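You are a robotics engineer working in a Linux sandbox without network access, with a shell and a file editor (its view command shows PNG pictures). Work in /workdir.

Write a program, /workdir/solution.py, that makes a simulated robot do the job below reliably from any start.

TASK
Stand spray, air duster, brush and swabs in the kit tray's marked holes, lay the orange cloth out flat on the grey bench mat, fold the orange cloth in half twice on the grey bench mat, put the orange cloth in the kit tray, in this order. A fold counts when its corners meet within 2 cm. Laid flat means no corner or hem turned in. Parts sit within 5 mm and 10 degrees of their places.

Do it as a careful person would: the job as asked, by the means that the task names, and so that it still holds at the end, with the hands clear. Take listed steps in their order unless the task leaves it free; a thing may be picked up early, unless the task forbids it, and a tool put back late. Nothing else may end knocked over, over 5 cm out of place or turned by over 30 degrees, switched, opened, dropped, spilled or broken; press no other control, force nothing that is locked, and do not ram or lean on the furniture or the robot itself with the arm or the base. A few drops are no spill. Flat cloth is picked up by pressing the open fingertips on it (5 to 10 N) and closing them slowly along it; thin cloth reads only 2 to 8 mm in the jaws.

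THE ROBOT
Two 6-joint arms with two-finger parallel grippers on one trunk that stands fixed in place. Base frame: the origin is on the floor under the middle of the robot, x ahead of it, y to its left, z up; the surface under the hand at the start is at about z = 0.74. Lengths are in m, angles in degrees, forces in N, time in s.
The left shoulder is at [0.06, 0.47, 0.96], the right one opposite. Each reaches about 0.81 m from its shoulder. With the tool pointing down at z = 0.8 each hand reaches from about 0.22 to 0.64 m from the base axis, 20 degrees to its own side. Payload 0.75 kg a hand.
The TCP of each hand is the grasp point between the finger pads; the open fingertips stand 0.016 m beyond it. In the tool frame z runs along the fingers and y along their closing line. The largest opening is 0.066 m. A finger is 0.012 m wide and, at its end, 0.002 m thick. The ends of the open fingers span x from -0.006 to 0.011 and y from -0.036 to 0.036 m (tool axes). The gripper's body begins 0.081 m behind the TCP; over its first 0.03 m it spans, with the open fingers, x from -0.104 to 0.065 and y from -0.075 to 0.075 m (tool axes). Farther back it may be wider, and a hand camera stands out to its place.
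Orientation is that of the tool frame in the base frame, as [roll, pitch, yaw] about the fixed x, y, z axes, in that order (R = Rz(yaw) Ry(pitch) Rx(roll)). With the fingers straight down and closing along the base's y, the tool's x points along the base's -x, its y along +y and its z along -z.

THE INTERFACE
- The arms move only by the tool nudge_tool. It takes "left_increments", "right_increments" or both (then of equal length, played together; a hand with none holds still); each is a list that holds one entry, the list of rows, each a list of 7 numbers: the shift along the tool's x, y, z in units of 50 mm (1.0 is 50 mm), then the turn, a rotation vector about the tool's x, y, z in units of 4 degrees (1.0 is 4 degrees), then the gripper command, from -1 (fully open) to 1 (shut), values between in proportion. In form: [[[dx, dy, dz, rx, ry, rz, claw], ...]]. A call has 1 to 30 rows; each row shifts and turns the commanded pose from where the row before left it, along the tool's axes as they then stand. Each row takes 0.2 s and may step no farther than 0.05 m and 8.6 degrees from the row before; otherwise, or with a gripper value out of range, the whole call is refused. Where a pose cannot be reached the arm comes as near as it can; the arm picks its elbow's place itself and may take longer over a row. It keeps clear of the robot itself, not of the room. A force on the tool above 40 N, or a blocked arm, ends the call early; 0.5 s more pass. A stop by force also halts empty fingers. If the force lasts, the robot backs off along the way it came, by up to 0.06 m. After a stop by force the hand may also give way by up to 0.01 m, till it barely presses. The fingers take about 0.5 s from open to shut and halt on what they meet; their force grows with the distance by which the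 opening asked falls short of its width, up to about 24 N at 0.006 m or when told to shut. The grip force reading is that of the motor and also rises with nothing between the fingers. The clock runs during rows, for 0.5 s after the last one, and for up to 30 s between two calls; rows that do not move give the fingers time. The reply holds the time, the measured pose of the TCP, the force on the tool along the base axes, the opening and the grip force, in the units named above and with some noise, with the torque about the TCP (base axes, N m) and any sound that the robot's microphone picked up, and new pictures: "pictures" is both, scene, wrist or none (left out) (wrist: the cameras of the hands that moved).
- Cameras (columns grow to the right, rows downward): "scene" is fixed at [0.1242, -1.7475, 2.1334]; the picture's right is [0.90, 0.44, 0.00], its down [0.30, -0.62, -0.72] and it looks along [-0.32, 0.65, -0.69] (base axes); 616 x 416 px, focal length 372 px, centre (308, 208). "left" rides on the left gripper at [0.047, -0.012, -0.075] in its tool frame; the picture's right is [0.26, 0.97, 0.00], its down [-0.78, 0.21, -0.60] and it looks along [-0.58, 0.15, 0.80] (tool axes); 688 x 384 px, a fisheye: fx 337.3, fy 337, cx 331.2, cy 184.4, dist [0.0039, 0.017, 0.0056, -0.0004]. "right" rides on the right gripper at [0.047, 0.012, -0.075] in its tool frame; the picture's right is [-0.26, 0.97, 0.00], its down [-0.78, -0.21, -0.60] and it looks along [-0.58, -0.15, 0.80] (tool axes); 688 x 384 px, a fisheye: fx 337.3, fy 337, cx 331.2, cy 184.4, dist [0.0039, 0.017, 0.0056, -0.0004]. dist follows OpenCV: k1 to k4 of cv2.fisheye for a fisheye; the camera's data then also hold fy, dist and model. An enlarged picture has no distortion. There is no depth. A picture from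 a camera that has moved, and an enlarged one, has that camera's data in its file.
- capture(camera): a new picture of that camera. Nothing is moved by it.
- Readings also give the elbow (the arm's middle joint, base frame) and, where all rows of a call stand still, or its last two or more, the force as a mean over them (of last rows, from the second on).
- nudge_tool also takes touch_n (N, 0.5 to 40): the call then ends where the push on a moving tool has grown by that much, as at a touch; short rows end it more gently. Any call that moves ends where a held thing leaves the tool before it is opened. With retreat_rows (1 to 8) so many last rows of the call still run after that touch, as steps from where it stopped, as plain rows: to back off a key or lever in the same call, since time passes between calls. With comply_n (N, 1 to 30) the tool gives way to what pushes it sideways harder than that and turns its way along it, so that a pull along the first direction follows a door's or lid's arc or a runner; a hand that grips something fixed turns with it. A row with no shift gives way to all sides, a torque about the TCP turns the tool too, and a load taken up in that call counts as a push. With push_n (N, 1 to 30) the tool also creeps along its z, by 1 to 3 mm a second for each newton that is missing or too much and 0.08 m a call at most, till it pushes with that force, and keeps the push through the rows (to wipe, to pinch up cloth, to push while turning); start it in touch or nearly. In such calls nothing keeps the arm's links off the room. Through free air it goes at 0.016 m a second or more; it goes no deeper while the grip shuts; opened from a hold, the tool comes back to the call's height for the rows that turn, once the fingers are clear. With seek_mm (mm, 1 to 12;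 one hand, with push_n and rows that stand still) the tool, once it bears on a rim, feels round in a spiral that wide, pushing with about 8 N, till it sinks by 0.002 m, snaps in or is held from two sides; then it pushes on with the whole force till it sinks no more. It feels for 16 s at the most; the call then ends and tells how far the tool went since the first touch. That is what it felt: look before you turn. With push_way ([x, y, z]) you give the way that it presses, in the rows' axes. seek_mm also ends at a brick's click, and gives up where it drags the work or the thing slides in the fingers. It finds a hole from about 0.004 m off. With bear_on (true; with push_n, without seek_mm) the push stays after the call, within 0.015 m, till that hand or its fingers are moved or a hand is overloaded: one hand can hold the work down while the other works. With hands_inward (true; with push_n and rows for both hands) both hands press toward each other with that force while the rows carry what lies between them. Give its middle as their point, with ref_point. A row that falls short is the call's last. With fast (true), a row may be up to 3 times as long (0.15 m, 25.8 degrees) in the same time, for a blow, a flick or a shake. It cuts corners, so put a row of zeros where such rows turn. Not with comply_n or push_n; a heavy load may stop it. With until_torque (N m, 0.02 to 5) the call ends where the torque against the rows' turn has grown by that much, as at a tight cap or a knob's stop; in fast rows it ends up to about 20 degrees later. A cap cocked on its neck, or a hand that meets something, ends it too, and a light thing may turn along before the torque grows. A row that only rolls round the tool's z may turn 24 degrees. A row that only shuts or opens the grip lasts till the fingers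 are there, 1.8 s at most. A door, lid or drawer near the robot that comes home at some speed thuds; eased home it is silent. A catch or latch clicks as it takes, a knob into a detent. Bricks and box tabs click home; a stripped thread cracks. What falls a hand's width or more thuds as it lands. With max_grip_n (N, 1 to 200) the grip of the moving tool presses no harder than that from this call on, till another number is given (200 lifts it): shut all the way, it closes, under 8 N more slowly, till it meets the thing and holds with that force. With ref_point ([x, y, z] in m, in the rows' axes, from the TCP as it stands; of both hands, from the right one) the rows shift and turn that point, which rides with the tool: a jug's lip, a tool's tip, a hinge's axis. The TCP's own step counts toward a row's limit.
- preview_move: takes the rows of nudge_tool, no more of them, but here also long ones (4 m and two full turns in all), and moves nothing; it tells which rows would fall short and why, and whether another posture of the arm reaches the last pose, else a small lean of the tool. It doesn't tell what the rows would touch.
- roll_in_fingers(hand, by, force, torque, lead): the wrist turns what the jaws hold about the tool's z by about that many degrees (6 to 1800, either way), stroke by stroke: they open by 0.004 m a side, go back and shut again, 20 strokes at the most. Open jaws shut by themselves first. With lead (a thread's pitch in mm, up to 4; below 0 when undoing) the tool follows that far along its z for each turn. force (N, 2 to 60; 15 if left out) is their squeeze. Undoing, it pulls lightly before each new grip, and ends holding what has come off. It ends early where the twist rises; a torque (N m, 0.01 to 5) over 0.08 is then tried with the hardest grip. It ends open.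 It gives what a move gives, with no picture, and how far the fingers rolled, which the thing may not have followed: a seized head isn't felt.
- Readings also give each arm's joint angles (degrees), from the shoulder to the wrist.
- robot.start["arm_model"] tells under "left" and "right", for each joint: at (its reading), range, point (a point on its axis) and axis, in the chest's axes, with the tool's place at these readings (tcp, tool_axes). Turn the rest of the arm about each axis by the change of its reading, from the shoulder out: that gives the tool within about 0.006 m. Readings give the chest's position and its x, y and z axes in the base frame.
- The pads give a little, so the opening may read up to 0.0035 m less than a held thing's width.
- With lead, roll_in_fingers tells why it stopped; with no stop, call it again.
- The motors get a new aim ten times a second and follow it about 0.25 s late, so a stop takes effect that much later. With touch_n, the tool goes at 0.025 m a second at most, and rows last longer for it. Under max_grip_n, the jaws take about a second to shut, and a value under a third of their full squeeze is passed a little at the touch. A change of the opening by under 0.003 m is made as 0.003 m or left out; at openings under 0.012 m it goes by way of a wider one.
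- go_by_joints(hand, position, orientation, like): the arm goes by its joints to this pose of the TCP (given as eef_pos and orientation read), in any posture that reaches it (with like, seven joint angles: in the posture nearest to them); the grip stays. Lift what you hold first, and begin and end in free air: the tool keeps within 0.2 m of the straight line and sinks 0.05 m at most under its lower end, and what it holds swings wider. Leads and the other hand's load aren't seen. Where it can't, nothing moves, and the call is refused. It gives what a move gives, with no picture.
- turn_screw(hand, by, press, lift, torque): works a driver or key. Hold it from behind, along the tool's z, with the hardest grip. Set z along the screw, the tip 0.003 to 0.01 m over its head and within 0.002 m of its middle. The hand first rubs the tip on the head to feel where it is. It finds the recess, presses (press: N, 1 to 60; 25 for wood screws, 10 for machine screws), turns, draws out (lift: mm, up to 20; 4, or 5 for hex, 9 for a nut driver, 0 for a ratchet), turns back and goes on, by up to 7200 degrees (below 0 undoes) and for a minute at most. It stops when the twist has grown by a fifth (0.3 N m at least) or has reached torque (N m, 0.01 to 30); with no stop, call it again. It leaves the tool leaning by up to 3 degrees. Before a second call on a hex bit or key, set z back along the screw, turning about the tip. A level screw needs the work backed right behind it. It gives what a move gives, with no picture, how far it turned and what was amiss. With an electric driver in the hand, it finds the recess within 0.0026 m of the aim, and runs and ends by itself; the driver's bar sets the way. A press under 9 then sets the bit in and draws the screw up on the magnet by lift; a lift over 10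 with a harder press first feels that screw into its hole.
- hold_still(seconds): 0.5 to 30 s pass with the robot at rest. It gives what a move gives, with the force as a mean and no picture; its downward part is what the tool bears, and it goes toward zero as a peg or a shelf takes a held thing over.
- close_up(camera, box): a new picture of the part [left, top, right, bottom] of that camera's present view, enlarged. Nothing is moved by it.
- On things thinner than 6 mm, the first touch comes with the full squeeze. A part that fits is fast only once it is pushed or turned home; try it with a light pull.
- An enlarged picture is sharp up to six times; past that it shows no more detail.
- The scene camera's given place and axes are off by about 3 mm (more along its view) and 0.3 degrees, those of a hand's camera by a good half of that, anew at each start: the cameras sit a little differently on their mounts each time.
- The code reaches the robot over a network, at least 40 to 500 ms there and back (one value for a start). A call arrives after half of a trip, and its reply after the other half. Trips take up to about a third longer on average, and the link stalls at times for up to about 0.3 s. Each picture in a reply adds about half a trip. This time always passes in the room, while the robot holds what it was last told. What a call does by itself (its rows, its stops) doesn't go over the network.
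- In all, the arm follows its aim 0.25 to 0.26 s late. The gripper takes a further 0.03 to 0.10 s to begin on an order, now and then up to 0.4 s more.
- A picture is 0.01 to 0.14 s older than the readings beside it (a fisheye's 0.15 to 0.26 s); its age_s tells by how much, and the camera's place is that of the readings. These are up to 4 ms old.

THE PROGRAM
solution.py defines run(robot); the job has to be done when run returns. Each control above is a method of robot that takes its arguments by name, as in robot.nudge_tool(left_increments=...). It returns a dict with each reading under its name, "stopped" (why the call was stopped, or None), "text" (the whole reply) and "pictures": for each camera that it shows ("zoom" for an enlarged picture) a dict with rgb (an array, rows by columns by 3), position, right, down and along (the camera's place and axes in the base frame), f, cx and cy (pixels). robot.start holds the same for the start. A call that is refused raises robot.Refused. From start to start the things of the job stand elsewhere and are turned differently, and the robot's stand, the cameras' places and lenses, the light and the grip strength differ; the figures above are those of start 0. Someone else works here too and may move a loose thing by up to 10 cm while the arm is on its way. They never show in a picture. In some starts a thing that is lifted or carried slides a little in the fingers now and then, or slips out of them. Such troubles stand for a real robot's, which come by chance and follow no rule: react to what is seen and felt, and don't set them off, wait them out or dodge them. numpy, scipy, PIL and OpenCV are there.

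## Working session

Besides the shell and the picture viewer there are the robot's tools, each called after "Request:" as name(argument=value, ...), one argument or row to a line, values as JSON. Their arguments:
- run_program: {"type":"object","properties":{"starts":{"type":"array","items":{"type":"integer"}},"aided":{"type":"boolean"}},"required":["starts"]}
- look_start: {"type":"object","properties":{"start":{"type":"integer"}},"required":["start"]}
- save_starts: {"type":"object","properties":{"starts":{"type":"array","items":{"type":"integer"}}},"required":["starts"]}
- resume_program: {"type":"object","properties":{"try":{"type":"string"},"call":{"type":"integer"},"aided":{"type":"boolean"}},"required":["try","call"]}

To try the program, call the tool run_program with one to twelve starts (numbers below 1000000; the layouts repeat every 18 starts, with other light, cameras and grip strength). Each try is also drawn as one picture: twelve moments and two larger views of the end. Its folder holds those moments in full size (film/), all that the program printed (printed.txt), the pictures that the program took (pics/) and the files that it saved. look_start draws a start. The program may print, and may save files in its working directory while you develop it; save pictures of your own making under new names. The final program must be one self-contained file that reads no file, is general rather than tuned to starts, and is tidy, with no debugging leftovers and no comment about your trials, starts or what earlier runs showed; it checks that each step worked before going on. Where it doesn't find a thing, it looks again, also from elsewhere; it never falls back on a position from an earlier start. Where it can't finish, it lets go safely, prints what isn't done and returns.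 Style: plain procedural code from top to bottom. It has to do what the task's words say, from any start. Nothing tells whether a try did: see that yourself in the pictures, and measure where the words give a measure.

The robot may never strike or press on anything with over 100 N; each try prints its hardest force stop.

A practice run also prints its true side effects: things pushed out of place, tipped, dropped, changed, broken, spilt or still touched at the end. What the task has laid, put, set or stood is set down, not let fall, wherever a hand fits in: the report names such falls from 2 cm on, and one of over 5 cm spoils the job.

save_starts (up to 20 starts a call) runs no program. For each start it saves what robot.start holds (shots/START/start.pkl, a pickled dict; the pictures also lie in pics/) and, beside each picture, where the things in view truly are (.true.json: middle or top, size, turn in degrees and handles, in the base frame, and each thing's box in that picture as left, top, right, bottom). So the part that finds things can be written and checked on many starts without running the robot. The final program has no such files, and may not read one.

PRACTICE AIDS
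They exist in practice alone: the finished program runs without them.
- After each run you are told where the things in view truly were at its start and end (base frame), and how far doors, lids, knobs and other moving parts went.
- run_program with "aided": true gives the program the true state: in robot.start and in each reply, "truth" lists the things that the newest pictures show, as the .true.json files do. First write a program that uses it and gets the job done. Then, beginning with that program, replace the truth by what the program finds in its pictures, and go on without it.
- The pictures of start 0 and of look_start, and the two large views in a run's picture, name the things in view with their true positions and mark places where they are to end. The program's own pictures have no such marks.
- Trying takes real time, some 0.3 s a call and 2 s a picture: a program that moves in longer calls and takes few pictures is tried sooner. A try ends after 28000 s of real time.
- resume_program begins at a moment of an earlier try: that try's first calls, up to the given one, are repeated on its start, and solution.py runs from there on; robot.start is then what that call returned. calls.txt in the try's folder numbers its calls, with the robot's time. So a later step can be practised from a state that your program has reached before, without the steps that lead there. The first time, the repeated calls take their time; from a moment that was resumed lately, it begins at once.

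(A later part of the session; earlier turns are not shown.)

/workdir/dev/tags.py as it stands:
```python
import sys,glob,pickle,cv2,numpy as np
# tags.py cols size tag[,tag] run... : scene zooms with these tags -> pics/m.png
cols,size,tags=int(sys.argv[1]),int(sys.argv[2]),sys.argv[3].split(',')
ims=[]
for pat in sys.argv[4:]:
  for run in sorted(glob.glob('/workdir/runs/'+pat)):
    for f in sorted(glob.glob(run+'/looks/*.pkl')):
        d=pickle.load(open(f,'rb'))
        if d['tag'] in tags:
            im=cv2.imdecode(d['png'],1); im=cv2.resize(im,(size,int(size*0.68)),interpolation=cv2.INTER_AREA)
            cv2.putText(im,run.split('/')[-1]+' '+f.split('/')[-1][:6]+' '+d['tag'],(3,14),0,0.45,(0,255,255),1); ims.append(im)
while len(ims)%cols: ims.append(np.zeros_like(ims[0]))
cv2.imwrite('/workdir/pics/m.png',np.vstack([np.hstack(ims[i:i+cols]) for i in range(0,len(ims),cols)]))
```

View /workdir/pics/m.png

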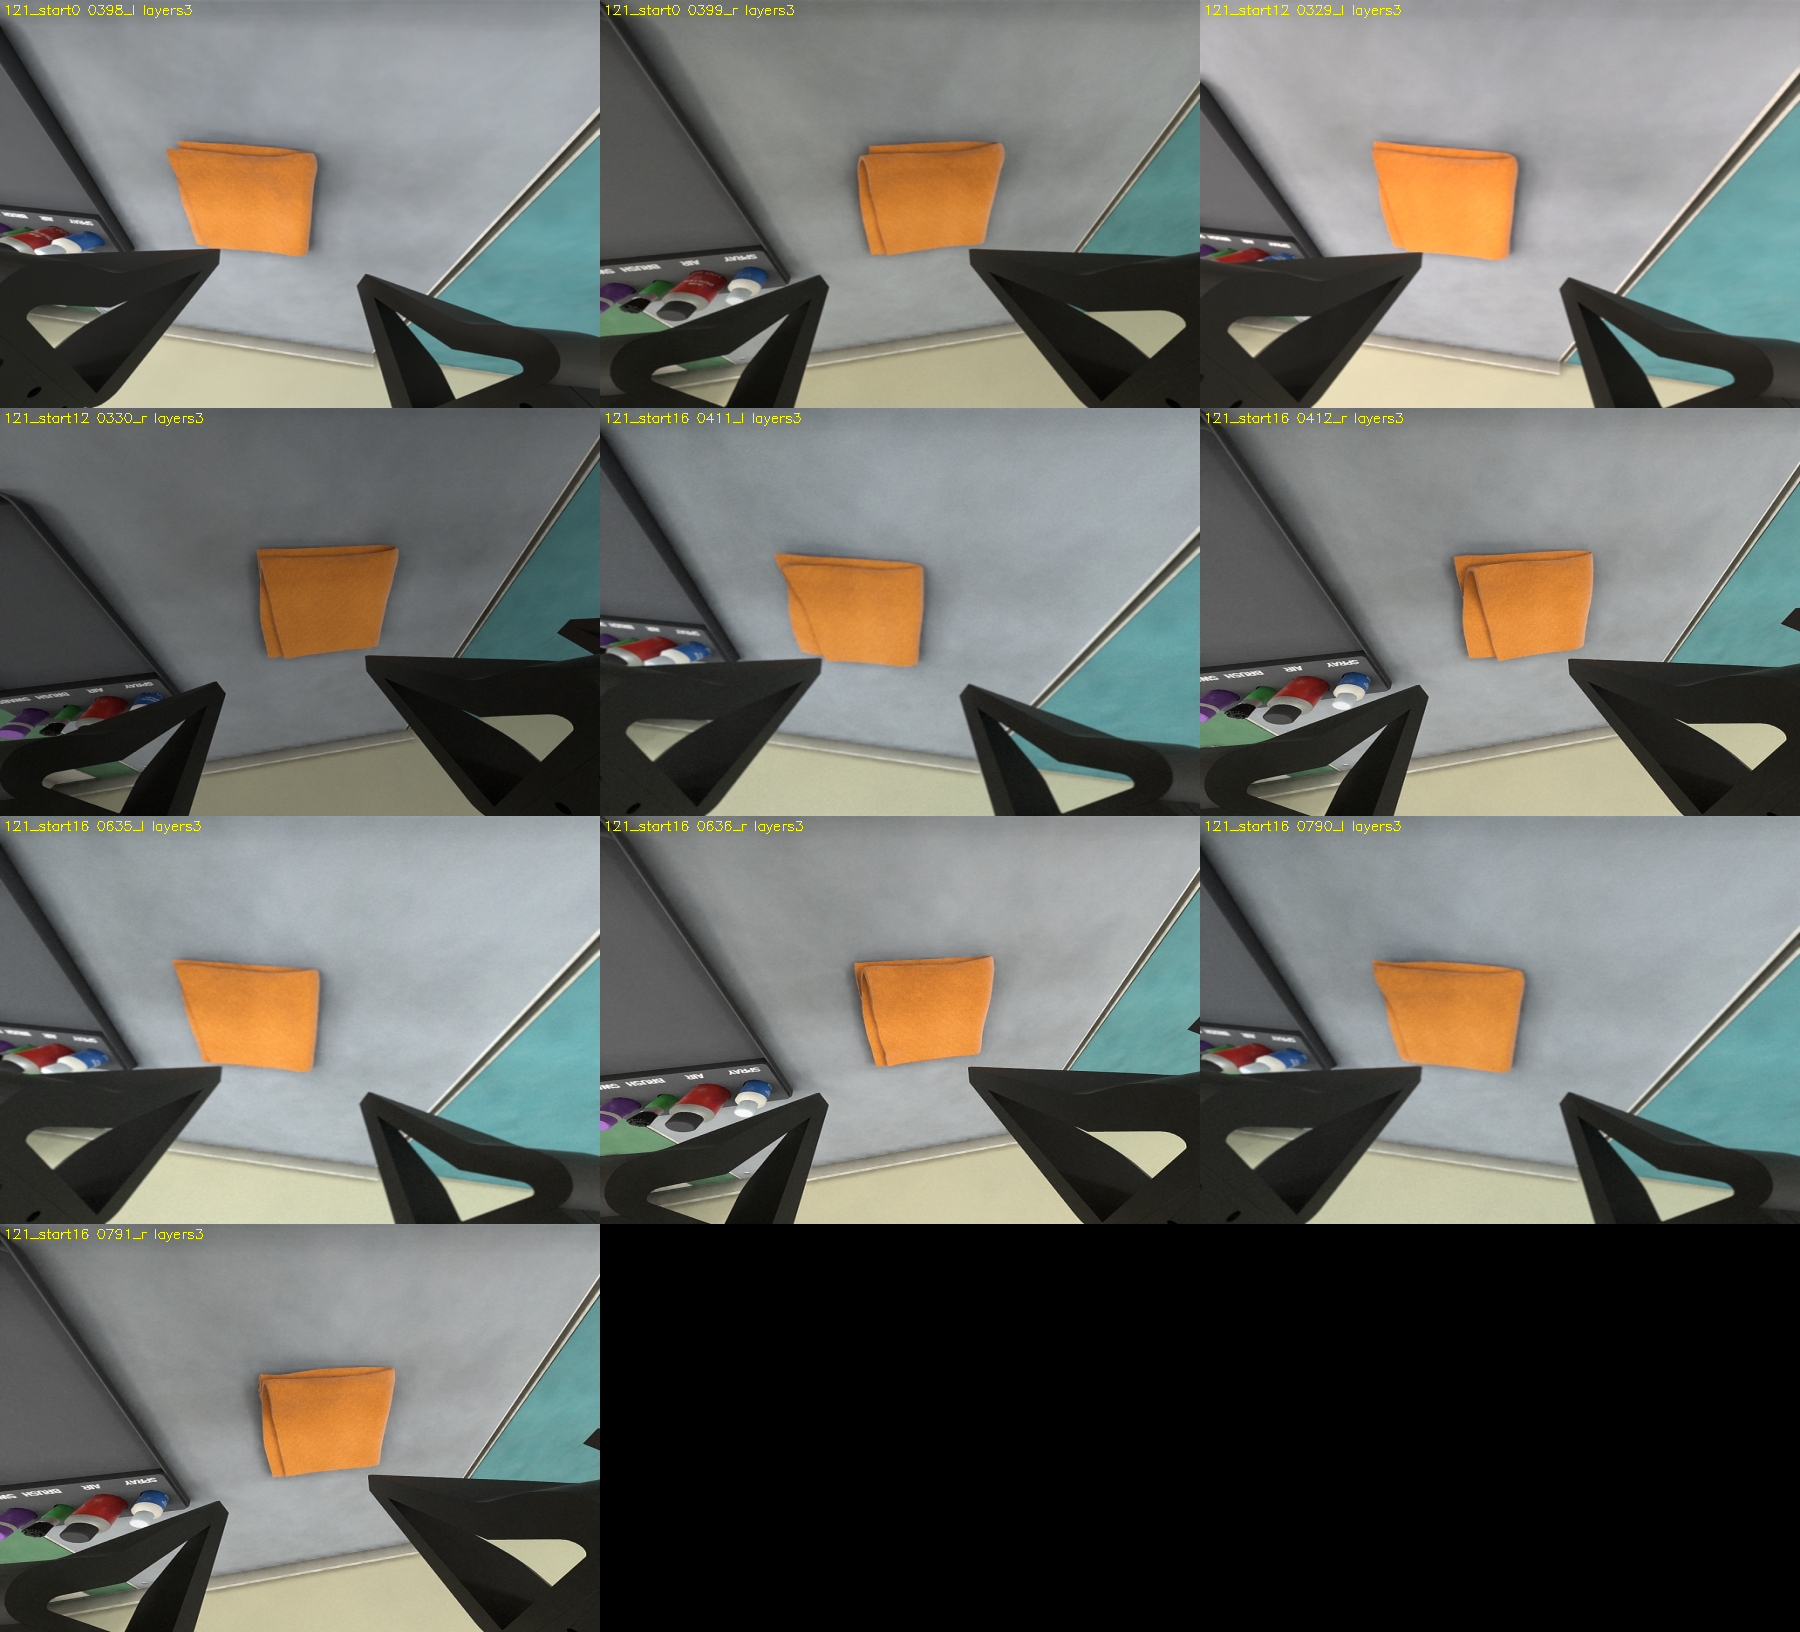

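```bash
cd /workdir; for s in 11 7 0 15 9 3; do echo == $s; tac runs/121_start$s/log.txt | sed '/PAT mat/q' | tac | grep "PAT" | sed 's/np.float64//g' | cut -c1-230; done; sed -n '/^def pat/,$p' dev/devtools.py
```

```text
== 11
[632 915] PAT mat K [468, 65, 752] x [-10, 1, 6, 3] y [0, -4, -6, 9] z [3, 9, 15, 20] SPREAD 17 0.27 0.772 tips [[368, 228, 974], [380, 31, 986]]
[653 955] PAT steer K [476, 75, 760] x [-9, 1, 5, 2] y [-3, -6, -6, 16] z [4, 13, 23, 41] SPREAD 22 0.25 0.782 tips [[318, 300, 1019], [421, 106, 750]]
[654 956] PAT scooped K [476, 75, 760] x [-8, 2, 5, 2] y [-3, -6, -7, 16] z [4, 13, 23, 41] SPREAD 23 0.26 0.782 tips [[318, 300, 1019], [421, 106, 750]]
[657 959] PAT steer K [465, 64, 772] x [-8, -1, 7, 2] y [-8, -11, -6, 25] z [12, 21, 42, 52] SPREAD 36 0.24 0.795 tips [[318, 300, 1020], [411, 92, 755]]
[663 965] PAT steer K [378, -80, 840] x [-22, 4, 7, 10] y [-11, -6, -5, 23] z [73, 95, 115, 119] SPREAD 46 0.2 0.861 tips [[318, 300, 1020], [334, -41, 821]]
[667 969] PAT steer K [369, -161, 846] x [-16, 3, 7, 5] y [-13, -7, -4, 24] z [80, 100, 121, 124] SPREAD 42 0.2 0.868 tips [[318, 300, 1020], [317, -130, 829]]
[670 972] PAT steer K [376, -220, 838] x [-17, 6, 8, 2] y [-16, -3, -3, 23] z [71, 93, 112, 115] SPREAD 42 0.2 0.859 tips [[318, 300, 1020], [321, -195, 820]]
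[672 974] PAT steer K [381, -248, 812] x [-14, 5, 7, 1] y [-14, -5, -5, 23] z [47, 67, 86, 90] SPREAD 40 0.23 0.834 tips [[318, 300, 1020], [325, -224, 796]]
[674 976] PAT steer K [381, -238, 790] x [-12, 8, 7, -2] y [-18, -4, -1, 22] z [23, 44, 66, 66] SPREAD 41 0.23 0.807 tips [[318, 300, 1020], [324, -219, 768]]
[676 979] PAT opened K [380, -259, 776] x [-16, 5, 6, 4] y [-5, -1, -12, 17] z [13, 30, 46, 55] SPREAD 30 0.25 0.8 tips [[318, 300, 1020], [324, -220, 765]]
[680 983] PAT steer K [378, -267, 757] x [-21, 7, 9, 6] y [-1, 1, -11, 10] z [7, 10, 22, 29] SPREAD 31 0.26 0.783 tips [[318, 300, 1020], [330, -277, 802]]
[680 983] PAT off K [378, -267, 757] x [-21, 7, 9, 6] y [-1, 1, -11, 10] z [7, 10, 22, 29] SPREAD 31 0.26 0.783 tips [[318, 300, 1020], [330, -277, 802]]
[683 985] PAT end K [378, -267, 757] x [-21, 7, 9, 6] y [-1, 1, -10, 10] z [7, 10, 22, 29] SPREAD 31 0.26 0.783 tips [[318, 300, 1020], [277, -244, 1031]]
== 7
[519 793] PAT mat K [469, -47, 750] x [-4, -3, 5, 3] y [5, 0, -9, 4] z [3, 8, 10, 19] SPREAD 15 0.27 0.773 tips [[371, 127, 969], [374, -69, 985]]
[539 834] PAT steer K [466, -44, 757] x [-5, -3, 4, 3] y [3, -1, -9, 7] z [7, 17, 17, 27] SPREAD 16 0.25 0.782 tips [[320, 302, 1018], [419, -9, 748]]
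[540 835] PAT scooped K [466, -45, 756] x [-5, -3, 5, 4] y [3, -2, -8, 7] z [7, 16, 16, 26] SPREAD 15 0.25 0.782 tips [[320, 302, 1018], [418, -9, 748]]
[542 838] PAT steer K [464, -55, 767] x [-3, -3, 4, 2] y [4, -1, -9, 7] z [12, 28, 31, 38] SPREAD 16 0.24 0.794 tips [[320, 302, 1018], [415, -23, 752]]
[547 843] PAT steer K [480, -195, 835] x [-14, -3, 7, 9] y [-2, -1, -7, 10] z [73, 96, 104, 107] SPREAD 25 0.21 0.861 tips [[320, 302, 1018], [442, -149, 821]]
[551 848] PAT steer K [471, -271, 846] x [-12, -1, 9, 5] y [-6, 0, -4, 11] z [82, 108, 117, 118] SPREAD 24 0.2 0.87 tips [[320, 302, 1018], [423, -236, 831]]
[554 851] PAT steer K [473, -333, 834] x [-15, 0, 10, 4] y [-11, 1, -3, 12] z [68, 96, 105, 106] SPREAD 29 0.2 0.858 tips [[320, 302, 1018], [423, -304, 819]]
[556 853] PAT steer K [481, -355, 809] x [-8, -1, 8, 2] y [-5, 1, -6, 10] z [45, 73, 78, 81] SPREAD 18 0.22 0.834 tips [[320, 302, 1018], [429, -329, 795]]
[558 855] PAT steer K [479, -357, 781] x [-20, 2, 11, 7] y [-11, 0, -3, 13] z [16, 42, 52, 54] SPREAD 35 0.24 0.806 tips [[320, 302, 1018], [432, -327, 766]]
[560 858] PAT opened K [477, -371, 764] x [-19, -2, 9, 11] y [0, -2, -7, 10] z [11, 25, 25, 33] SPREAD 30 0.25 0.797 tips [[320, 302, 1018], [432, -326, 764]]
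[564 862] PAT steer K [476, -372, 752] x [-16, -2, 8, 11] y [0, -4, -6, 10] z [7, 14, 7, 19] SPREAD 28 0.26 0.781 tips [[320, 302, 1018], [431, -383, 802]]
[564 862] PAT off K [476, -372, 752] x [-16, -2, 8, 11] y [0, -4, -6, 10] z [7, 14, 7, 19] SPREAD 28 0.26 0.781 tips [[320, 302, 1018], [431, -383, 802]]
[567 865] PAT end K [476, -372, 752] x [-16, -2, 8, 11] y [0, -4, -6, 10] z [7, 14, 7, 19] SPREAD 28 0.26 0.781 tips [[320, 302, 1018], [356, -328, 1030]]
== 0
[399 529] PAT mat K [467, -46, 752] x [-6, -2, 3, 6] y [4, 1, -14, 9] z [3, 10, 14, 20] SPREAD 23 0.28 0.773 tips [[371, 129, 970], [376, -66, 973]]
[419 568] PAT steer K [465, -41, 765] x [-7, -2, 3, 5] y [0, 2, -12, 10] z [10, 23, 33, 33] SPREAD 22 0.26 0.781 tips [[321, 300, 1015], [420, -7, 748]]
[420 569] PAT scooped K [465, -41, 765] x [-7, -2, 3, 5] y [0, 2, -12, 10] z [10, 23, 33, 33] SPREAD 22 0.26 0.781 tips [[321, 300, 1015], [420, -6, 748]]
[422 571] PAT steer K [458, -48, 776] x [-6, -2, 4, 5] y [-3, 1, -9, 10] z [18, 35, 49, 42] SPREAD 19 0.25 0.794 tips [[321, 300, 1015], [411, -20, 752]]
[428 576] PAT steer K [378, -188, 846] x [-13, 0, 3, 10] y [-3, 2, -8, 8] z [89, 104, 119, 110] SPREAD 25 0.2 0.862 tips [[321, 300, 1015], [344, -146, 821]]
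[432 580] PAT steer K [370, -272, 852] x [-10, -1, 3, 7] y [-4, 3, -8, 9] z [95, 110, 126, 117] SPREAD 22 0.2 0.869 tips [[321, 300, 1016], [328, -238, 829]]
[435 584] PAT steer K [374, -332, 848] x [-11, 0, 4, 7] y [-6, 3, -7, 10] z [91, 105, 122, 113] SPREAD 24 0.2 0.865 tips [[321, 300, 1016], [330, -302, 824]]
[437 586] PAT steer K [378, -356, 818] x [-9, -1, 4, 6] y [-5, 3, -7, 10] z [61, 75, 91, 83] SPREAD 21 0.22 0.835 tips [[320, 300, 1016], [332, -327, 795]]
[439 588] PAT steer K [378, -357, 788] x [-11, -1, 5, 6] y [-6, 3, -7, 10] z [31, 45, 62, 52] SPREAD 24 0.23 0.806 tips [[320, 300, 1016], [334, -327, 765]]
[441 590] PAT opened K [378, -368, 777] x [-11, -1, 5, 7] y [-5, 4, -9, 10] z [19, 37, 50, 43] SPREAD 23 0.24 0.796 tips [[320, 300, 1016], [334, -325, 764]]
[445 594] PAT steer K [375, -378, 756] x [-11, -4, 5, 10] y [-2, -1, -11, 13] z [7, 14, 20, 23] SPREAD 25 0.26 0.784 tips [[320, 300, 1016], [335, -382, 802]]
[445 594] PAT off K [375, -378, 756] x [-11, -4, 5, 10] y [-2, -1, -11, 13] z [7, 14, 20, 23] SPREAD 25 0.26 0.784 tips [[320, 300, 1016], [335, -382, 802]]
[448 597] PAT end K [375, -378, 756] x [-11, -4, 5, 10] y [-2, -1, -11, 13] z [7, 14, 20, 23] SPREAD 25 0.26 0.784 tips [[320, 300, 1016], [269, -343, 1034]]
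== 15
[481 747] PAT mat K [467, 72, 754] x [-6, -1, 5, 3] y [-3, -3, -7, 13] z [3, 11, 20, 24] SPREAD 20 0.27 0.775 tips [[367, 238, 974], [378, 32, 982]]
[502 791] PAT steer K [474, 89, 775] x [-5, 1, 5, -1] y [-14, -1, 0, 15] z [13, 35, 48, 44] SPREAD 29 0.25 0.788 tips [[319, 301, 1019], [420, 113, 748]]
[503 792] PAT scooped K [474, 89, 774] x [-5, 1, 5, -1] y [-13, -1, -1, 16] z [12, 35, 47, 43] SPREAD 29 0.25 0.787 tips [[319, 301, 1019], [420, 113, 748]]
[506 795] PAT steer K [469, 87, 790] x [2, 1, 3, -6] y [-12, -4, 0, 16] z [30, 50, 62, 56] SPREAD 28 0.24 0.802 tips [[319, 301, 1019], [414, 97, 757]]
[512 802] PAT steer K [438, -60, 855] x [-4, 1, 5, -1] y [-16, -3, -1, 19] z [95, 115, 127, 123] SPREAD 35 0.19 0.867 tips [[319, 301, 1019], [389, -36, 823]]
[516 807] PAT steer K [425, -138, 864] x [2, 1, 3, -6] y [-15, -3, 1, 17] z [104, 124, 137, 132] SPREAD 32 0.18 0.877 tips [[319, 301, 1019], [371, -125, 832]]
[519 810] PAT steer K [430, -199, 853] x [3, 2, 4, -9] y [-16, -2, 0, 18] z [92, 113, 125, 121] SPREAD 35 0.2 0.865 tips [[319, 301, 1019], [375, -190, 821]]
[521 812] PAT steer K [433, -223, 828] x [5, 1, 3, -9] y [-14, -2, 1, 16] z [67, 88, 100, 95] SPREAD 33 0.22 0.84 tips [[319, 301, 1019], [379, -217, 796]]
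[523 815] PAT steer K [428, -218, 798] x [3, 3, 4, -10] y [-18, -2, 2, 19] z [41, 56, 71, 66] SPREAD 40 0.22 0.811 tips [[319, 301, 1020], [375, -212, 765]]
[525 817] PAT opened K [431, -254, 782] x [-3, -1, 4, 0] y [-7, -1, -3, 12] z [15, 44, 55, 53] SPREAD 19 0.25 0.798 tips [[319, 301, 1020], [375, -213, 763]]
[529 822] PAT steer K [429, -267, 758] x [1, -4, 1, 1] y [5, -9, -8, 13] z [7, 15, 22, 27] SPREAD 21 0.26 0.784 tips [[319, 301, 1020], [384, -270, 804]]
[529 822] PAT off K [429, -267, 758] x [1, -4, 1, 1] y [5, -9, -8, 13] z [7, 15, 22, 27] SPREAD 21 0.26 0.784 tips [[319, 301, 1020], [384, -270, 804]]
[532 825] PAT end K [429, -267, 758] x [1, -4, 1, 1] y [5, -9, -8, 13] z [7, 15, 22, 27] SPREAD 21 0.26 0.784 tips [[319, 301, 1020], [323, -233, 1028]]
== 9
[524 758] PAT mat K [468, -36, 754] x [-4, -1, 4, 2] y [0, 0, -7, 8] z [3, 10, 18, 26] SPREAD 15 0.27 0.772 tips [[373, 136, 969], [378, -58, 986]]
[544 796] PAT steer K [467, -26, 772] x [-7, 0, 5, 1] y [-8, -1, -6, 16] z [12, 29, 39, 49] SPREAD 24 0.25 0.789 tips [[319, 300, 1017], [419, 7, 752]]
[545 797] PAT scooped K [467, -27, 772] x [-7, 0, 5, 1] y [-7, -1, -7, 16] z [12, 28, 38, 49] SPREAD 24 0.25 0.789 tips [[319, 300, 1017], [420, 7, 751]]
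[548 800] PAT steer K [466, -32, 784] x [-4, 0, 6, -2] y [-12, -3, -5, 19] z [26, 40, 53, 57] SPREAD 31 0.24 0.797 tips [[319, 301, 1018], [417, -8, 754]]
[553 806] PAT steer K [482, -176, 852] x [-13, 2, 7, 3] y [-15, -2, -3, 21] z [91, 109, 122, 126] SPREAD 38 0.19 0.866 tips [[319, 301, 1018], [442, -142, 822]]
[557 810] PAT steer K [474, -256, 862] x [-9, 2, 7, 1] y [-16, -2, -2, 20] z [101, 119, 132, 134] SPREAD 37 0.19 0.874 tips [[319, 301, 1018], [427, -230, 832]]
[560 813] PAT steer K [478, -316, 851] x [-6, 1, 7, -2] y [-16, -2, -1, 19] z [91, 108, 121, 123] SPREAD 35 0.2 0.863 tips [[319, 301, 1018], [428, -296, 821]]
[562 815] PAT steer K [481, -339, 824] x [-6, 2, 7, -2] y [-16, -3, -1, 19] z [64, 80, 94, 96] SPREAD 35 0.22 0.836 tips [[319, 301, 1018], [430, -320, 794]]
[564 817] PAT steer K [485, -343, 796] x [-6, 1, 8, -2] y [-15, -3, -1, 20] z [37, 52, 66, 68] SPREAD 35 0.22 0.808 tips [[319, 301, 1018], [435, -322, 767]]
[566 819] PAT opened K [486, -358, 782] x [-9, -1, 6, 5] y [-12, 0, -2, 15] z [22, 42, 54, 51] SPREAD 30 0.24 0.8 tips [[318, 301, 1018], [437, -320, 765]]
[570 823] PAT steer K [485, -370, 758] x [-7, -4, 6, 6] y [-3, -4, -7, 15] z [7, 13, 20, 30] SPREAD 22 0.25 0.783 tips [[318, 301, 1018], [435, -376, 802]]
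[570 823] PAT off K [485, -370, 758] x [-7, -4, 6, 6] y [-3, -4, -7, 15] z [7, 13, 20, 30] SPREAD 22 0.25 0.783 tips [[318, 301, 1018], [435, -376, 802]]
[573 826] PAT end K [485, -370, 758] x [-7, -4, 6, 6] y [-3, -4, -7, 15] z [7, 13, 20, 30] SPREAD 22 0.25 0.783 tips [[318, 301, 1018], [359, -322, 1027]]
== 3
[742 1077] PAT mat K [467, -36, 753] x [-2, 0, 1, 1] y [1, 1, -7, 6] z [3, 9, 18, 22] SPREAD 13 0.27 0.768 tips [[373, 136, 969], [377, -59, 985]]
[762 1117] PAT steer K [466, -32, 764] x [-4, 1, 1, 2] y [-2, -1, -7, 10] z [3, 23, 31, 37] SPREAD 17 0.25 0.784 tips [[319, 301, 1015], [419, 3, 752]]
[763 1118] PAT scooped K [466, -33, 763] x [-4, 0, 1, 2] y [-2, -1, -7, 9] z [3, 22, 31, 37] SPREAD 16 0.25 0.784 tips [[319, 301, 1015], [419, 3, 752]]
[766 1122] PAT steer K [462, -41, 776] x [-1, 0, 1, 0] y [-4, -2, -5, 11] z [12, 36, 47, 50] SPREAD 16 0.24 0.794 tips [[319, 301, 1015], [413, -13, 757]]
[771 1127] PAT steer K [431, -177, 845] x [-18, 5, 6, 6] y [-13, 0, -2, 15] z [75, 106, 119, 121] SPREAD 36 0.19 0.861 tips [[319, 301, 1015], [393, -140, 822]]
[775 1131] PAT steer K [423, -258, 852] x [-11, 4, 6, 2] y [-14, 1, -1, 15] z [82, 113, 126, 128] SPREAD 31 0.19 0.868 tips [[319, 301, 1015], [377, -231, 830]]
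[778 1135] PAT steer K [426, -319, 846] x [-15, 5, 7, 2] y [-18, 2, 1, 16] z [76, 106, 119, 121] SPREAD 38 0.19 0.861 tips [[319, 301, 1015], [380, -297, 823]]
[780 1137] PAT steer K [428, -344, 814] x [-11, 4, 6, 0] y [-17, 1, 0, 16] z [44, 75, 88, 91] SPREAD 35 0.22 0.831 tips [[319, 301, 1015], [380, -323, 793]]
[782 1139] PAT steer K [432, -343, 790] x [-19, 7, 10, 2] y [-20, 1, 0, 19] z [24, 48, 61, 66] SPREAD 44 0.22 0.806 tips [[319, 301, 1015], [387, -320, 767]]
[784 1141] PAT opened K [430, -365, 779] x [-13, 3, 6, 4] y [-8, -1, -2, 12] z [13, 41, 52, 49] SPREAD 25 0.24 0.799 tips [[319, 301, 1015], [387, -319, 765]]
[788 1146] PAT steer K [425, -375, 759] x [-9, 0, 4, 5] y [0, -6, -6, 12] z [7, 16, 24, 28] SPREAD 18 0.25 0.783 tips [[319, 301, 1015], [385, -375, 802]]
[788 1146] PAT off K [425, -375, 759] x [-9, 0, 4, 5] y [0, -6, -6, 12] z [7, 16, 24, 28] SPREAD 18 0.25 0.783 tips [[319, 301, 1015], [385, -375, 802]]
[791 1148] PAT end K [425, -375, 759] x [-9, 0, 4, 5] y [0, -6, -6, 12] z [7, 16, 24, 28] SPREAD 18 0.25 0.783 tips [[319, 301, 1015], [315, -329, 1030]]
def pat(tag=''):
    t = DEV.truth.get('orange cloth')
    if not t: return
    c = mine(t['own_corners']) * 1000
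    if not hasattr(DEV, 'order'): DEV.order = list(range(4))
    c = c[DEV.order]
    m = c.mean(0)
    log('PAT', tag, 'K', m.round().astype(int).tolist(), 'x', (c - m)[:, 0].round().astype(int).tolist(), 'y', (c - m)[:, 1].round().astype(int).tolist(), 'z', (c[:, 2] - TABLE * 1000).round().astype(int).tolist(),
        'SPREAD %d' % norm(c[:, None, :2] - c[:, :2]).max(), t['lies_open'], t['top_z'], 'tips', [(tip(h) * 1000).round().astype(int).tolist() for h in HANDS])


def order_y():
    t = DEV.truth.get('orange cloth')
    if not t: return
    c = mine(t['own_corners']) * 1000
    o = np.argsort(c[:, 1]); right, left = o[:2], o[2:]
    if not getattr(DEV, 'keep_order', False):
        right, left = right[np.argsort(c[right, 2])], left[np.argsort(c[left, 2])]
        DEV.order = [right[0], right[1], left[1], left[0]]
    c = c[DEV.order]
    log('STRIP upper-lower right', (c[1] - c[0]).round().astype(int), 'left', (c[2] - c[3]).round().astype(int), 'ORDER', [int(i) for i in DEV.order])


def variant():
    name = '/workdir/dev/queue.txt'
    items = open(name).read().split('\n')
    open(name, 'w').write('\n'.join(items[1:]))
    log('VARIANT', items[0])
    return eval(items[0])


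def carried():
    log("carried", [opening(hand) for hand in HANDS], [(tip(hand) * 1000).round().astype(int).tolist() for hand in HANDS], truth_now())
```

```bash
cd /workdir; python3 dev/tags.py 4 480 down,end 121_start11 121_start7 121_start0 121_start15
```

```text
(no output)
```

View /workdir/pics/m.png

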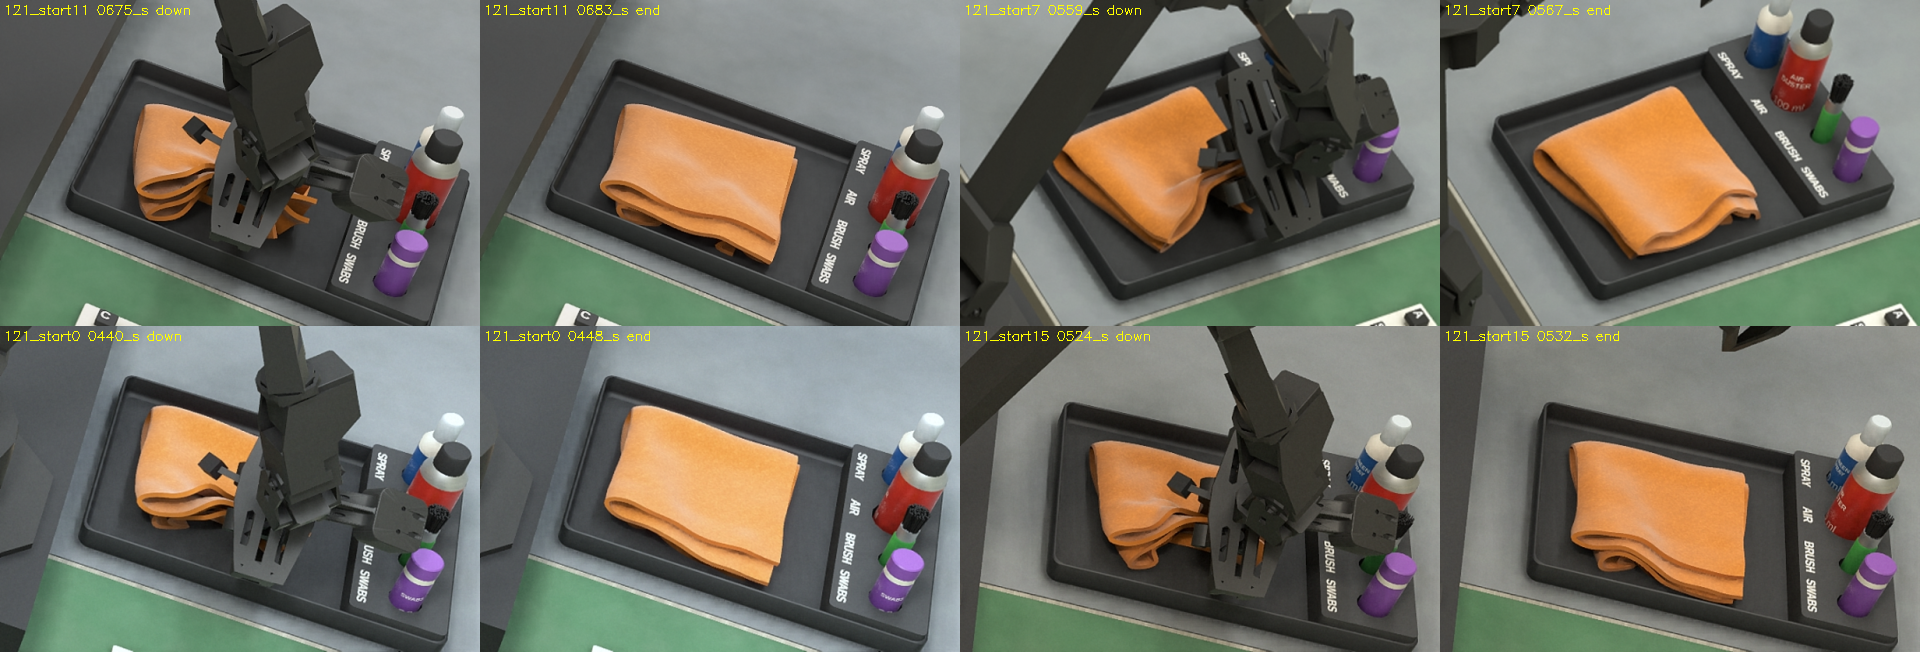

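```bash
cd /workdir; cat dev/r_fold2.py; cat dev/src/p45_room.py; cat dev/off.py | head -60; cat dev/st.sh; cat dev/build.py
```

```text
def run(robot):
    resumed(robot)
    stock()
    v = variant()
    globals().update({k: x for k, x in v.items() if k.isupper()})
    if 'order' in v: DEV.order = v['order']
    DEV.lag = v.get("lag", 0)
    DEV.scoop_film = v.get("film", 0)
    try:
        if v['begin'] == 1:
            shape = fold_first(see_cloth(work_centre()))
        if v['begin'] == 2:
            shape = see_cloth((0.40, max(0.085, tray_side() + 0.3)), 2, 0.42)
        if v['begin'] <= 2:
            log('FOLDED1', folded_once(shape))
            shape = fold_second(shape)
            pat('mat')
            film(shape.middle + 0.02 * UP, 0.12)
        else:
            shape = see_cloth((0.39, max(0.005, tray_side() + 0.22)), 3, 0.34)
        log('FOLDED2', folded_twice(shape))
        if v.get('stow', 1):
            log("END", draw_into_tray(shape))
    except Failed as e:
        print('FAILED', e); log('FAILED', e)
# ---------------------------------------------------------------- what is in the way

HEAP_CELL = 0.005


def box_points(xs, ys, zs):
    return np.array(list(product(*(np.linspace(low, high, int((high - low) / 0.016) + 2) for low, high in (xs, ys, zs)))))


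HAND_POINTS = np.vstack([box_points((-0.03, 0.03), (-0.075, 0.075), (-0.09, -0.076)),
                         box_points((0.043, 0.068), (-0.025, 0.025), (-0.085, -0.072)),
                         box_points((-0.117, -0.06), (-0.025, 0.025), (-0.11, -0.097))])
FINGER_POINTS = np.array([FINGER[corner] + share * (FINGER[corner + 4] - FINGER[corner])
                          for corner in range(4) for share in np.linspace(0, 1, 7)])


def hand_points(width):
    fingers = FINGER_POINTS + [0, width / 2, 0]
    return np.vstack([fingers, fingers * [1, -1, 1], HAND_POINTS])


def item_points(name, place):
    """Points round an item's foot and its middle."""
    foot, axis = place
    first = unit(np.cross(axis, (0.6, 0.8, 0.01)))
    ring = np.array([turn(axis * angle) @ first for angle in np.arange(8) * np.pi / 4]) * ITEMS[name].radius
    return np.vstack([foot + ring + height * axis for height in (0, 0.025, 0.05)])


def cloth_votes(views, points):
    """The share of the views that show the cloth's colour at each point, of those that see it, and how many do."""
    seen = orange = 0.0
    for view in views:
        pixels = project(view, points)
        clear = sample(view.clear, pixels) > 0.99
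        seen, orange = seen + clear, orange + (clear & (sample(tint(view, "cloth"), pixels) > 1))
    return orange / np.maximum(seen, 1), seen


def map_heap(views):
    """Notes, level by level, how far each place on the mat is from the cloth."""
    reach = np.add(MAT_HALF, 0.1)
    world.heap, filled = [], True
    for height in (0.004, 0.018, 0.032, 0.046):
        grid = to_base(world.mat, level_grid(-reach, reach, TABLE + height, HEAP_CELL))
        filled = cv2.morphologyEx((filled & (cloth_votes(views, grid)[0] > 0.55)).astype(np.uint8),
                                  cv2.MORPH_OPEN, np.ones((2, 2))) > 0
        distances = cv2.distanceTransform((~filled).astype(np.uint8), cv2.DIST_L2, 3) * HEAP_CELL
        world.heap.append((TABLE + height + 0.016, np.minimum(distances, 1)))


def box_distance(points, low, high):
    return norm(np.maximum(np.maximum(np.subtract(low, points), points - high), 0))


def cloth_distance(points):
    cells = (to_frame(world.mat, points)[..., :2] + np.add(MAT_HALF, 0.1)) / HEAP_CELL
    distance = np.ones(points.shape[:-1])
    for top, distances in world.heap:
        rows, columns = (np.clip(np.round(cells[..., k]).astype(int), 0, distances.shape[k] - 1) for k in (0, 1))
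        distance = np.minimum(distance, np.hypot(distances[rows, columns], np.maximum(points[..., 2] - top, 0)))
    return distance


def basin_depth(points):
    """How far inside the walls of the tray's basin each point is, seen from above; below 0 it is outside."""
    return (BASIN_HALF - abs(to_frame(world.tray, points)[..., :2] - (BASIN_X, 0))).min(-1)


def room(points, skip=None, cloth=True):
    """How far each point is from the robot's platform, the wall, the tray, the cloth and the items."""
    points = np.asarray(points, float)
    tray = box_distance(to_frame(world.tray, points), (*np.negative(TRAY_HALF), 0), (*TRAY_HALF, RACK_TOP))
    distances = [box_distance(points, (-1, -1, PLATFORM_Z[0]), (PLATFORM_FRONT, 1, PLATFORM_Z[1])),
                 MAT_HALF[0] - to_frame(world.mat, points)[..., 0], np.hypot(tray, np.maximum(basin_depth(points), 0))]
    if cloth:
        distances.append(cloth_distance(points))
    for name, (foot, axis) in world.places.items():
        if name != skip:
            item = ITEMS[name]
            along = (points - foot) @ axis
            sideways = norm(points - foot - along[..., None] * axis)
            distances += [np.hypot(np.maximum(sideways - radius, 0), np.maximum(np.maximum(along - top, -along), 0))
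                          for radius, top in ((max(item.radius, item.cap), item.height - 0.018), (item.cap, item.height))]
    return np.min(distances, 0)


def swept(points, poses):
    """Points given in the tool's axes, at each of the poses."""
    return np.array([position + points @ axes.T for position, axes in poses])


def route_margin(hand, path, points, skip):
    """By how much a path keeps clear of things and within reach; below 0 it falls short of what is wanted."""
    poses = [path[0]]
    for first, second in zip(path, path[1:]):
        swing = norm(tool_angles(hand, first[1]) - tool_angles(hand, second[1]))
        count = int(norm(second[0] - first[0]) / 0.015 + swing / 8) + 1
        poses += between(hand, first, second, np.arange(1, count + 1) / count)
    cloud = swept(points, poses)
    gaps = np.minimum(room(cloud, skip), cloud[..., 2] - TABLE).min(1)
    places = np.array([position for position, _ in poses])
    wanted = np.min([gaps[end] - 0.002 + 0.15 * norm((places - places[end])[:, :2]) for end in (0, -1)], 0)
    reach = np.array([ease(hand, *each) for each in poses[::2] + poses[-1:]])
    return min((gaps - np.minimum(wanted, 0.022)).min(), 0.002 * (reach.min() - min(reach[0], reach[-1], 2)))


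def route(hand, start, goal, points, skip=None):
    """A way from one pose to another over whatever is between, no higher than it has to be, and its margin."""
    def over(end, level, inward):
        return at_height(end[0] + inward * unit(at_height(SHOULDER[hand] - end[0], 0)), max(end[0][2], level)), end[1]

    best = -np.inf, [goal]
    for first, last in ((0, 0), (0.05, 0), (0, 0.05), (0.05, 0.05), (0.12, 0.12)):
        for level in np.arange(min(start[0][2], goal[0][2]), max(start[0][2], goal[0][2], 1.0), 0.025):
            path = [over(start, start[0][2] + 0.03, 0)] * (first > 0) + [over(start, level, first), over(goal, level, last)]
            path += [over(goal, goal[0][2] + 0.03, 0)] * (last > 0) + [goal]
            margin = route_margin(hand, [start] + path, points, skip)
            if margin >= 0:
                return margin, path
            best = max(best, (margin, path), key=lambda option: option[0])
    return best


def travel(hand, goal, points=None, skip=None, step=0.035, rest=0):
    """Takes a hand to a pose by a clear way. Returns why it stopped, or None."""
    margin, path = route(hand, pose(hand), goal, hand_points(world.jaws[hand]) if points is None else points, skip)
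    log("route", margin, len(path)) if margin < 0 else 0  #DEV
    path = [way for before, way in zip([pose(hand)] + path, path) if way is goal or norm(way[0] - before[0]) > 1e-4]
    return move({hand: path}, step, rest)


def park(*hands):
    """Takes empty hands up and aside."""
    paths = {}
    for hand in hands:
        position, axes = pose(hand)
        paths[hand] = [(at_height(position, max(position[2], 0.93)), axes), mirrored(hand, 0.32, 0.30, 1.04, -35, 12, 0)]
    move(paths, 0.045, rest=1)


def make_way(hand):
    """Has the other hand out of this one's way."""
    if pose(OTHER[hand])[0][1] * SIDE[OTHER[hand]] < 0.28:
        park(OTHER[hand])


import os, sys, glob, pickle
os.system('cd /workdir && python3 dev/build.py dev/lib.py')
sys.path.insert(0, '/workdir/dev')
from lib import *
import lib
from mont import mont
DEV.offline = True
def raw(f):
    d = pickle.load(open(f, 'rb')); d['picture']['rgb'] = cv2.imdecode(d['png'], 1)[..., ::-1].copy(); return d
def load_view(f, state=None):
    d = raw(f)
    st = d['state']
    if state is not None: st = dict(st, error=state[0], mat=state[1], tray=state[2])
    if st.get('cast') is None: st.pop('cast', 0)
    for k, v in st.items(): setattr(world, k, v)
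    world.reply = d['reply']; DEV.truth = d['truth']
    v = make_view(d['camera'], d['picture']); v.name = os.path.basename(f)[:-4]; v.raw = d['picture']['rgb']; v.tag = d['tag']
    return v
def hand_looks(run):
    return [f for f in sorted(glob.glob('/workdir/runs/%s/looks/*.pkl' % run)) if 'scene' not in f]
def survey_views(run):
    st = pickle.load(open('/workdir/runs/%s/cal.pkl' % run, 'rb'))
    V = [load_view(f, st) for f in hand_looks(run)[:14]]
    world.cast = {hand: np.median([mat_colour(view) for view in V if view.hand == hand], 0) for hand in HANDS}
    return V
def bgr(v): return np.ascontiguousarray(v.raw[..., ::-1])
def dots(im, v, P, col=(0, 0, 255), r=1):
    for u in project(v, np.asarray(P).reshape(-1, 3)):
        if abs(u).max() < 5000: cv2.circle(im, (int(round(u[0] * 16)), int(round(u[1] * 16))), int(r * 16), col, -1, cv2.LINE_AA, 4)
TRUE = {'spray': 'screen spray bottle', 'air duster': 'air duster can', 'brush': 'keyboard brush', 'swabs': 'swab tube'}
# compact stow log
for r in "$@"; do echo "== $r"; python3 /workdir/dev/cl.py $r "FOLDED2" | grep -v "TRUE\|FOLDED2\|PAT off\|PAT opened" | awk '/PAT steer/{n++; if(n==3||n>=5)print; next}{print}' | sed 's/tips \[\[[0-9 -]*\]//' | cut -c1-130; done
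import sys, glob, os
# build.py out [final] extra_files...
out=sys.argv[1]; final='final' in sys.argv
extra=[a for a in sys.argv[2:] if a!='final']
txt=''.join(open(f).read() for f in sorted(glob.glob('/workdir/dev/src/p*.py')))
if final:
    txt=''.join(l for l in txt.splitlines(True) if '#DEV' not in l).rstrip()+'\n'
else:
    txt+=open('/workdir/dev/devtools.py').read()
txt+=''.join('\n'+open(f).read() for f in extra)
compile(txt,out,'exec')
open(out,'w').write(txt)
```

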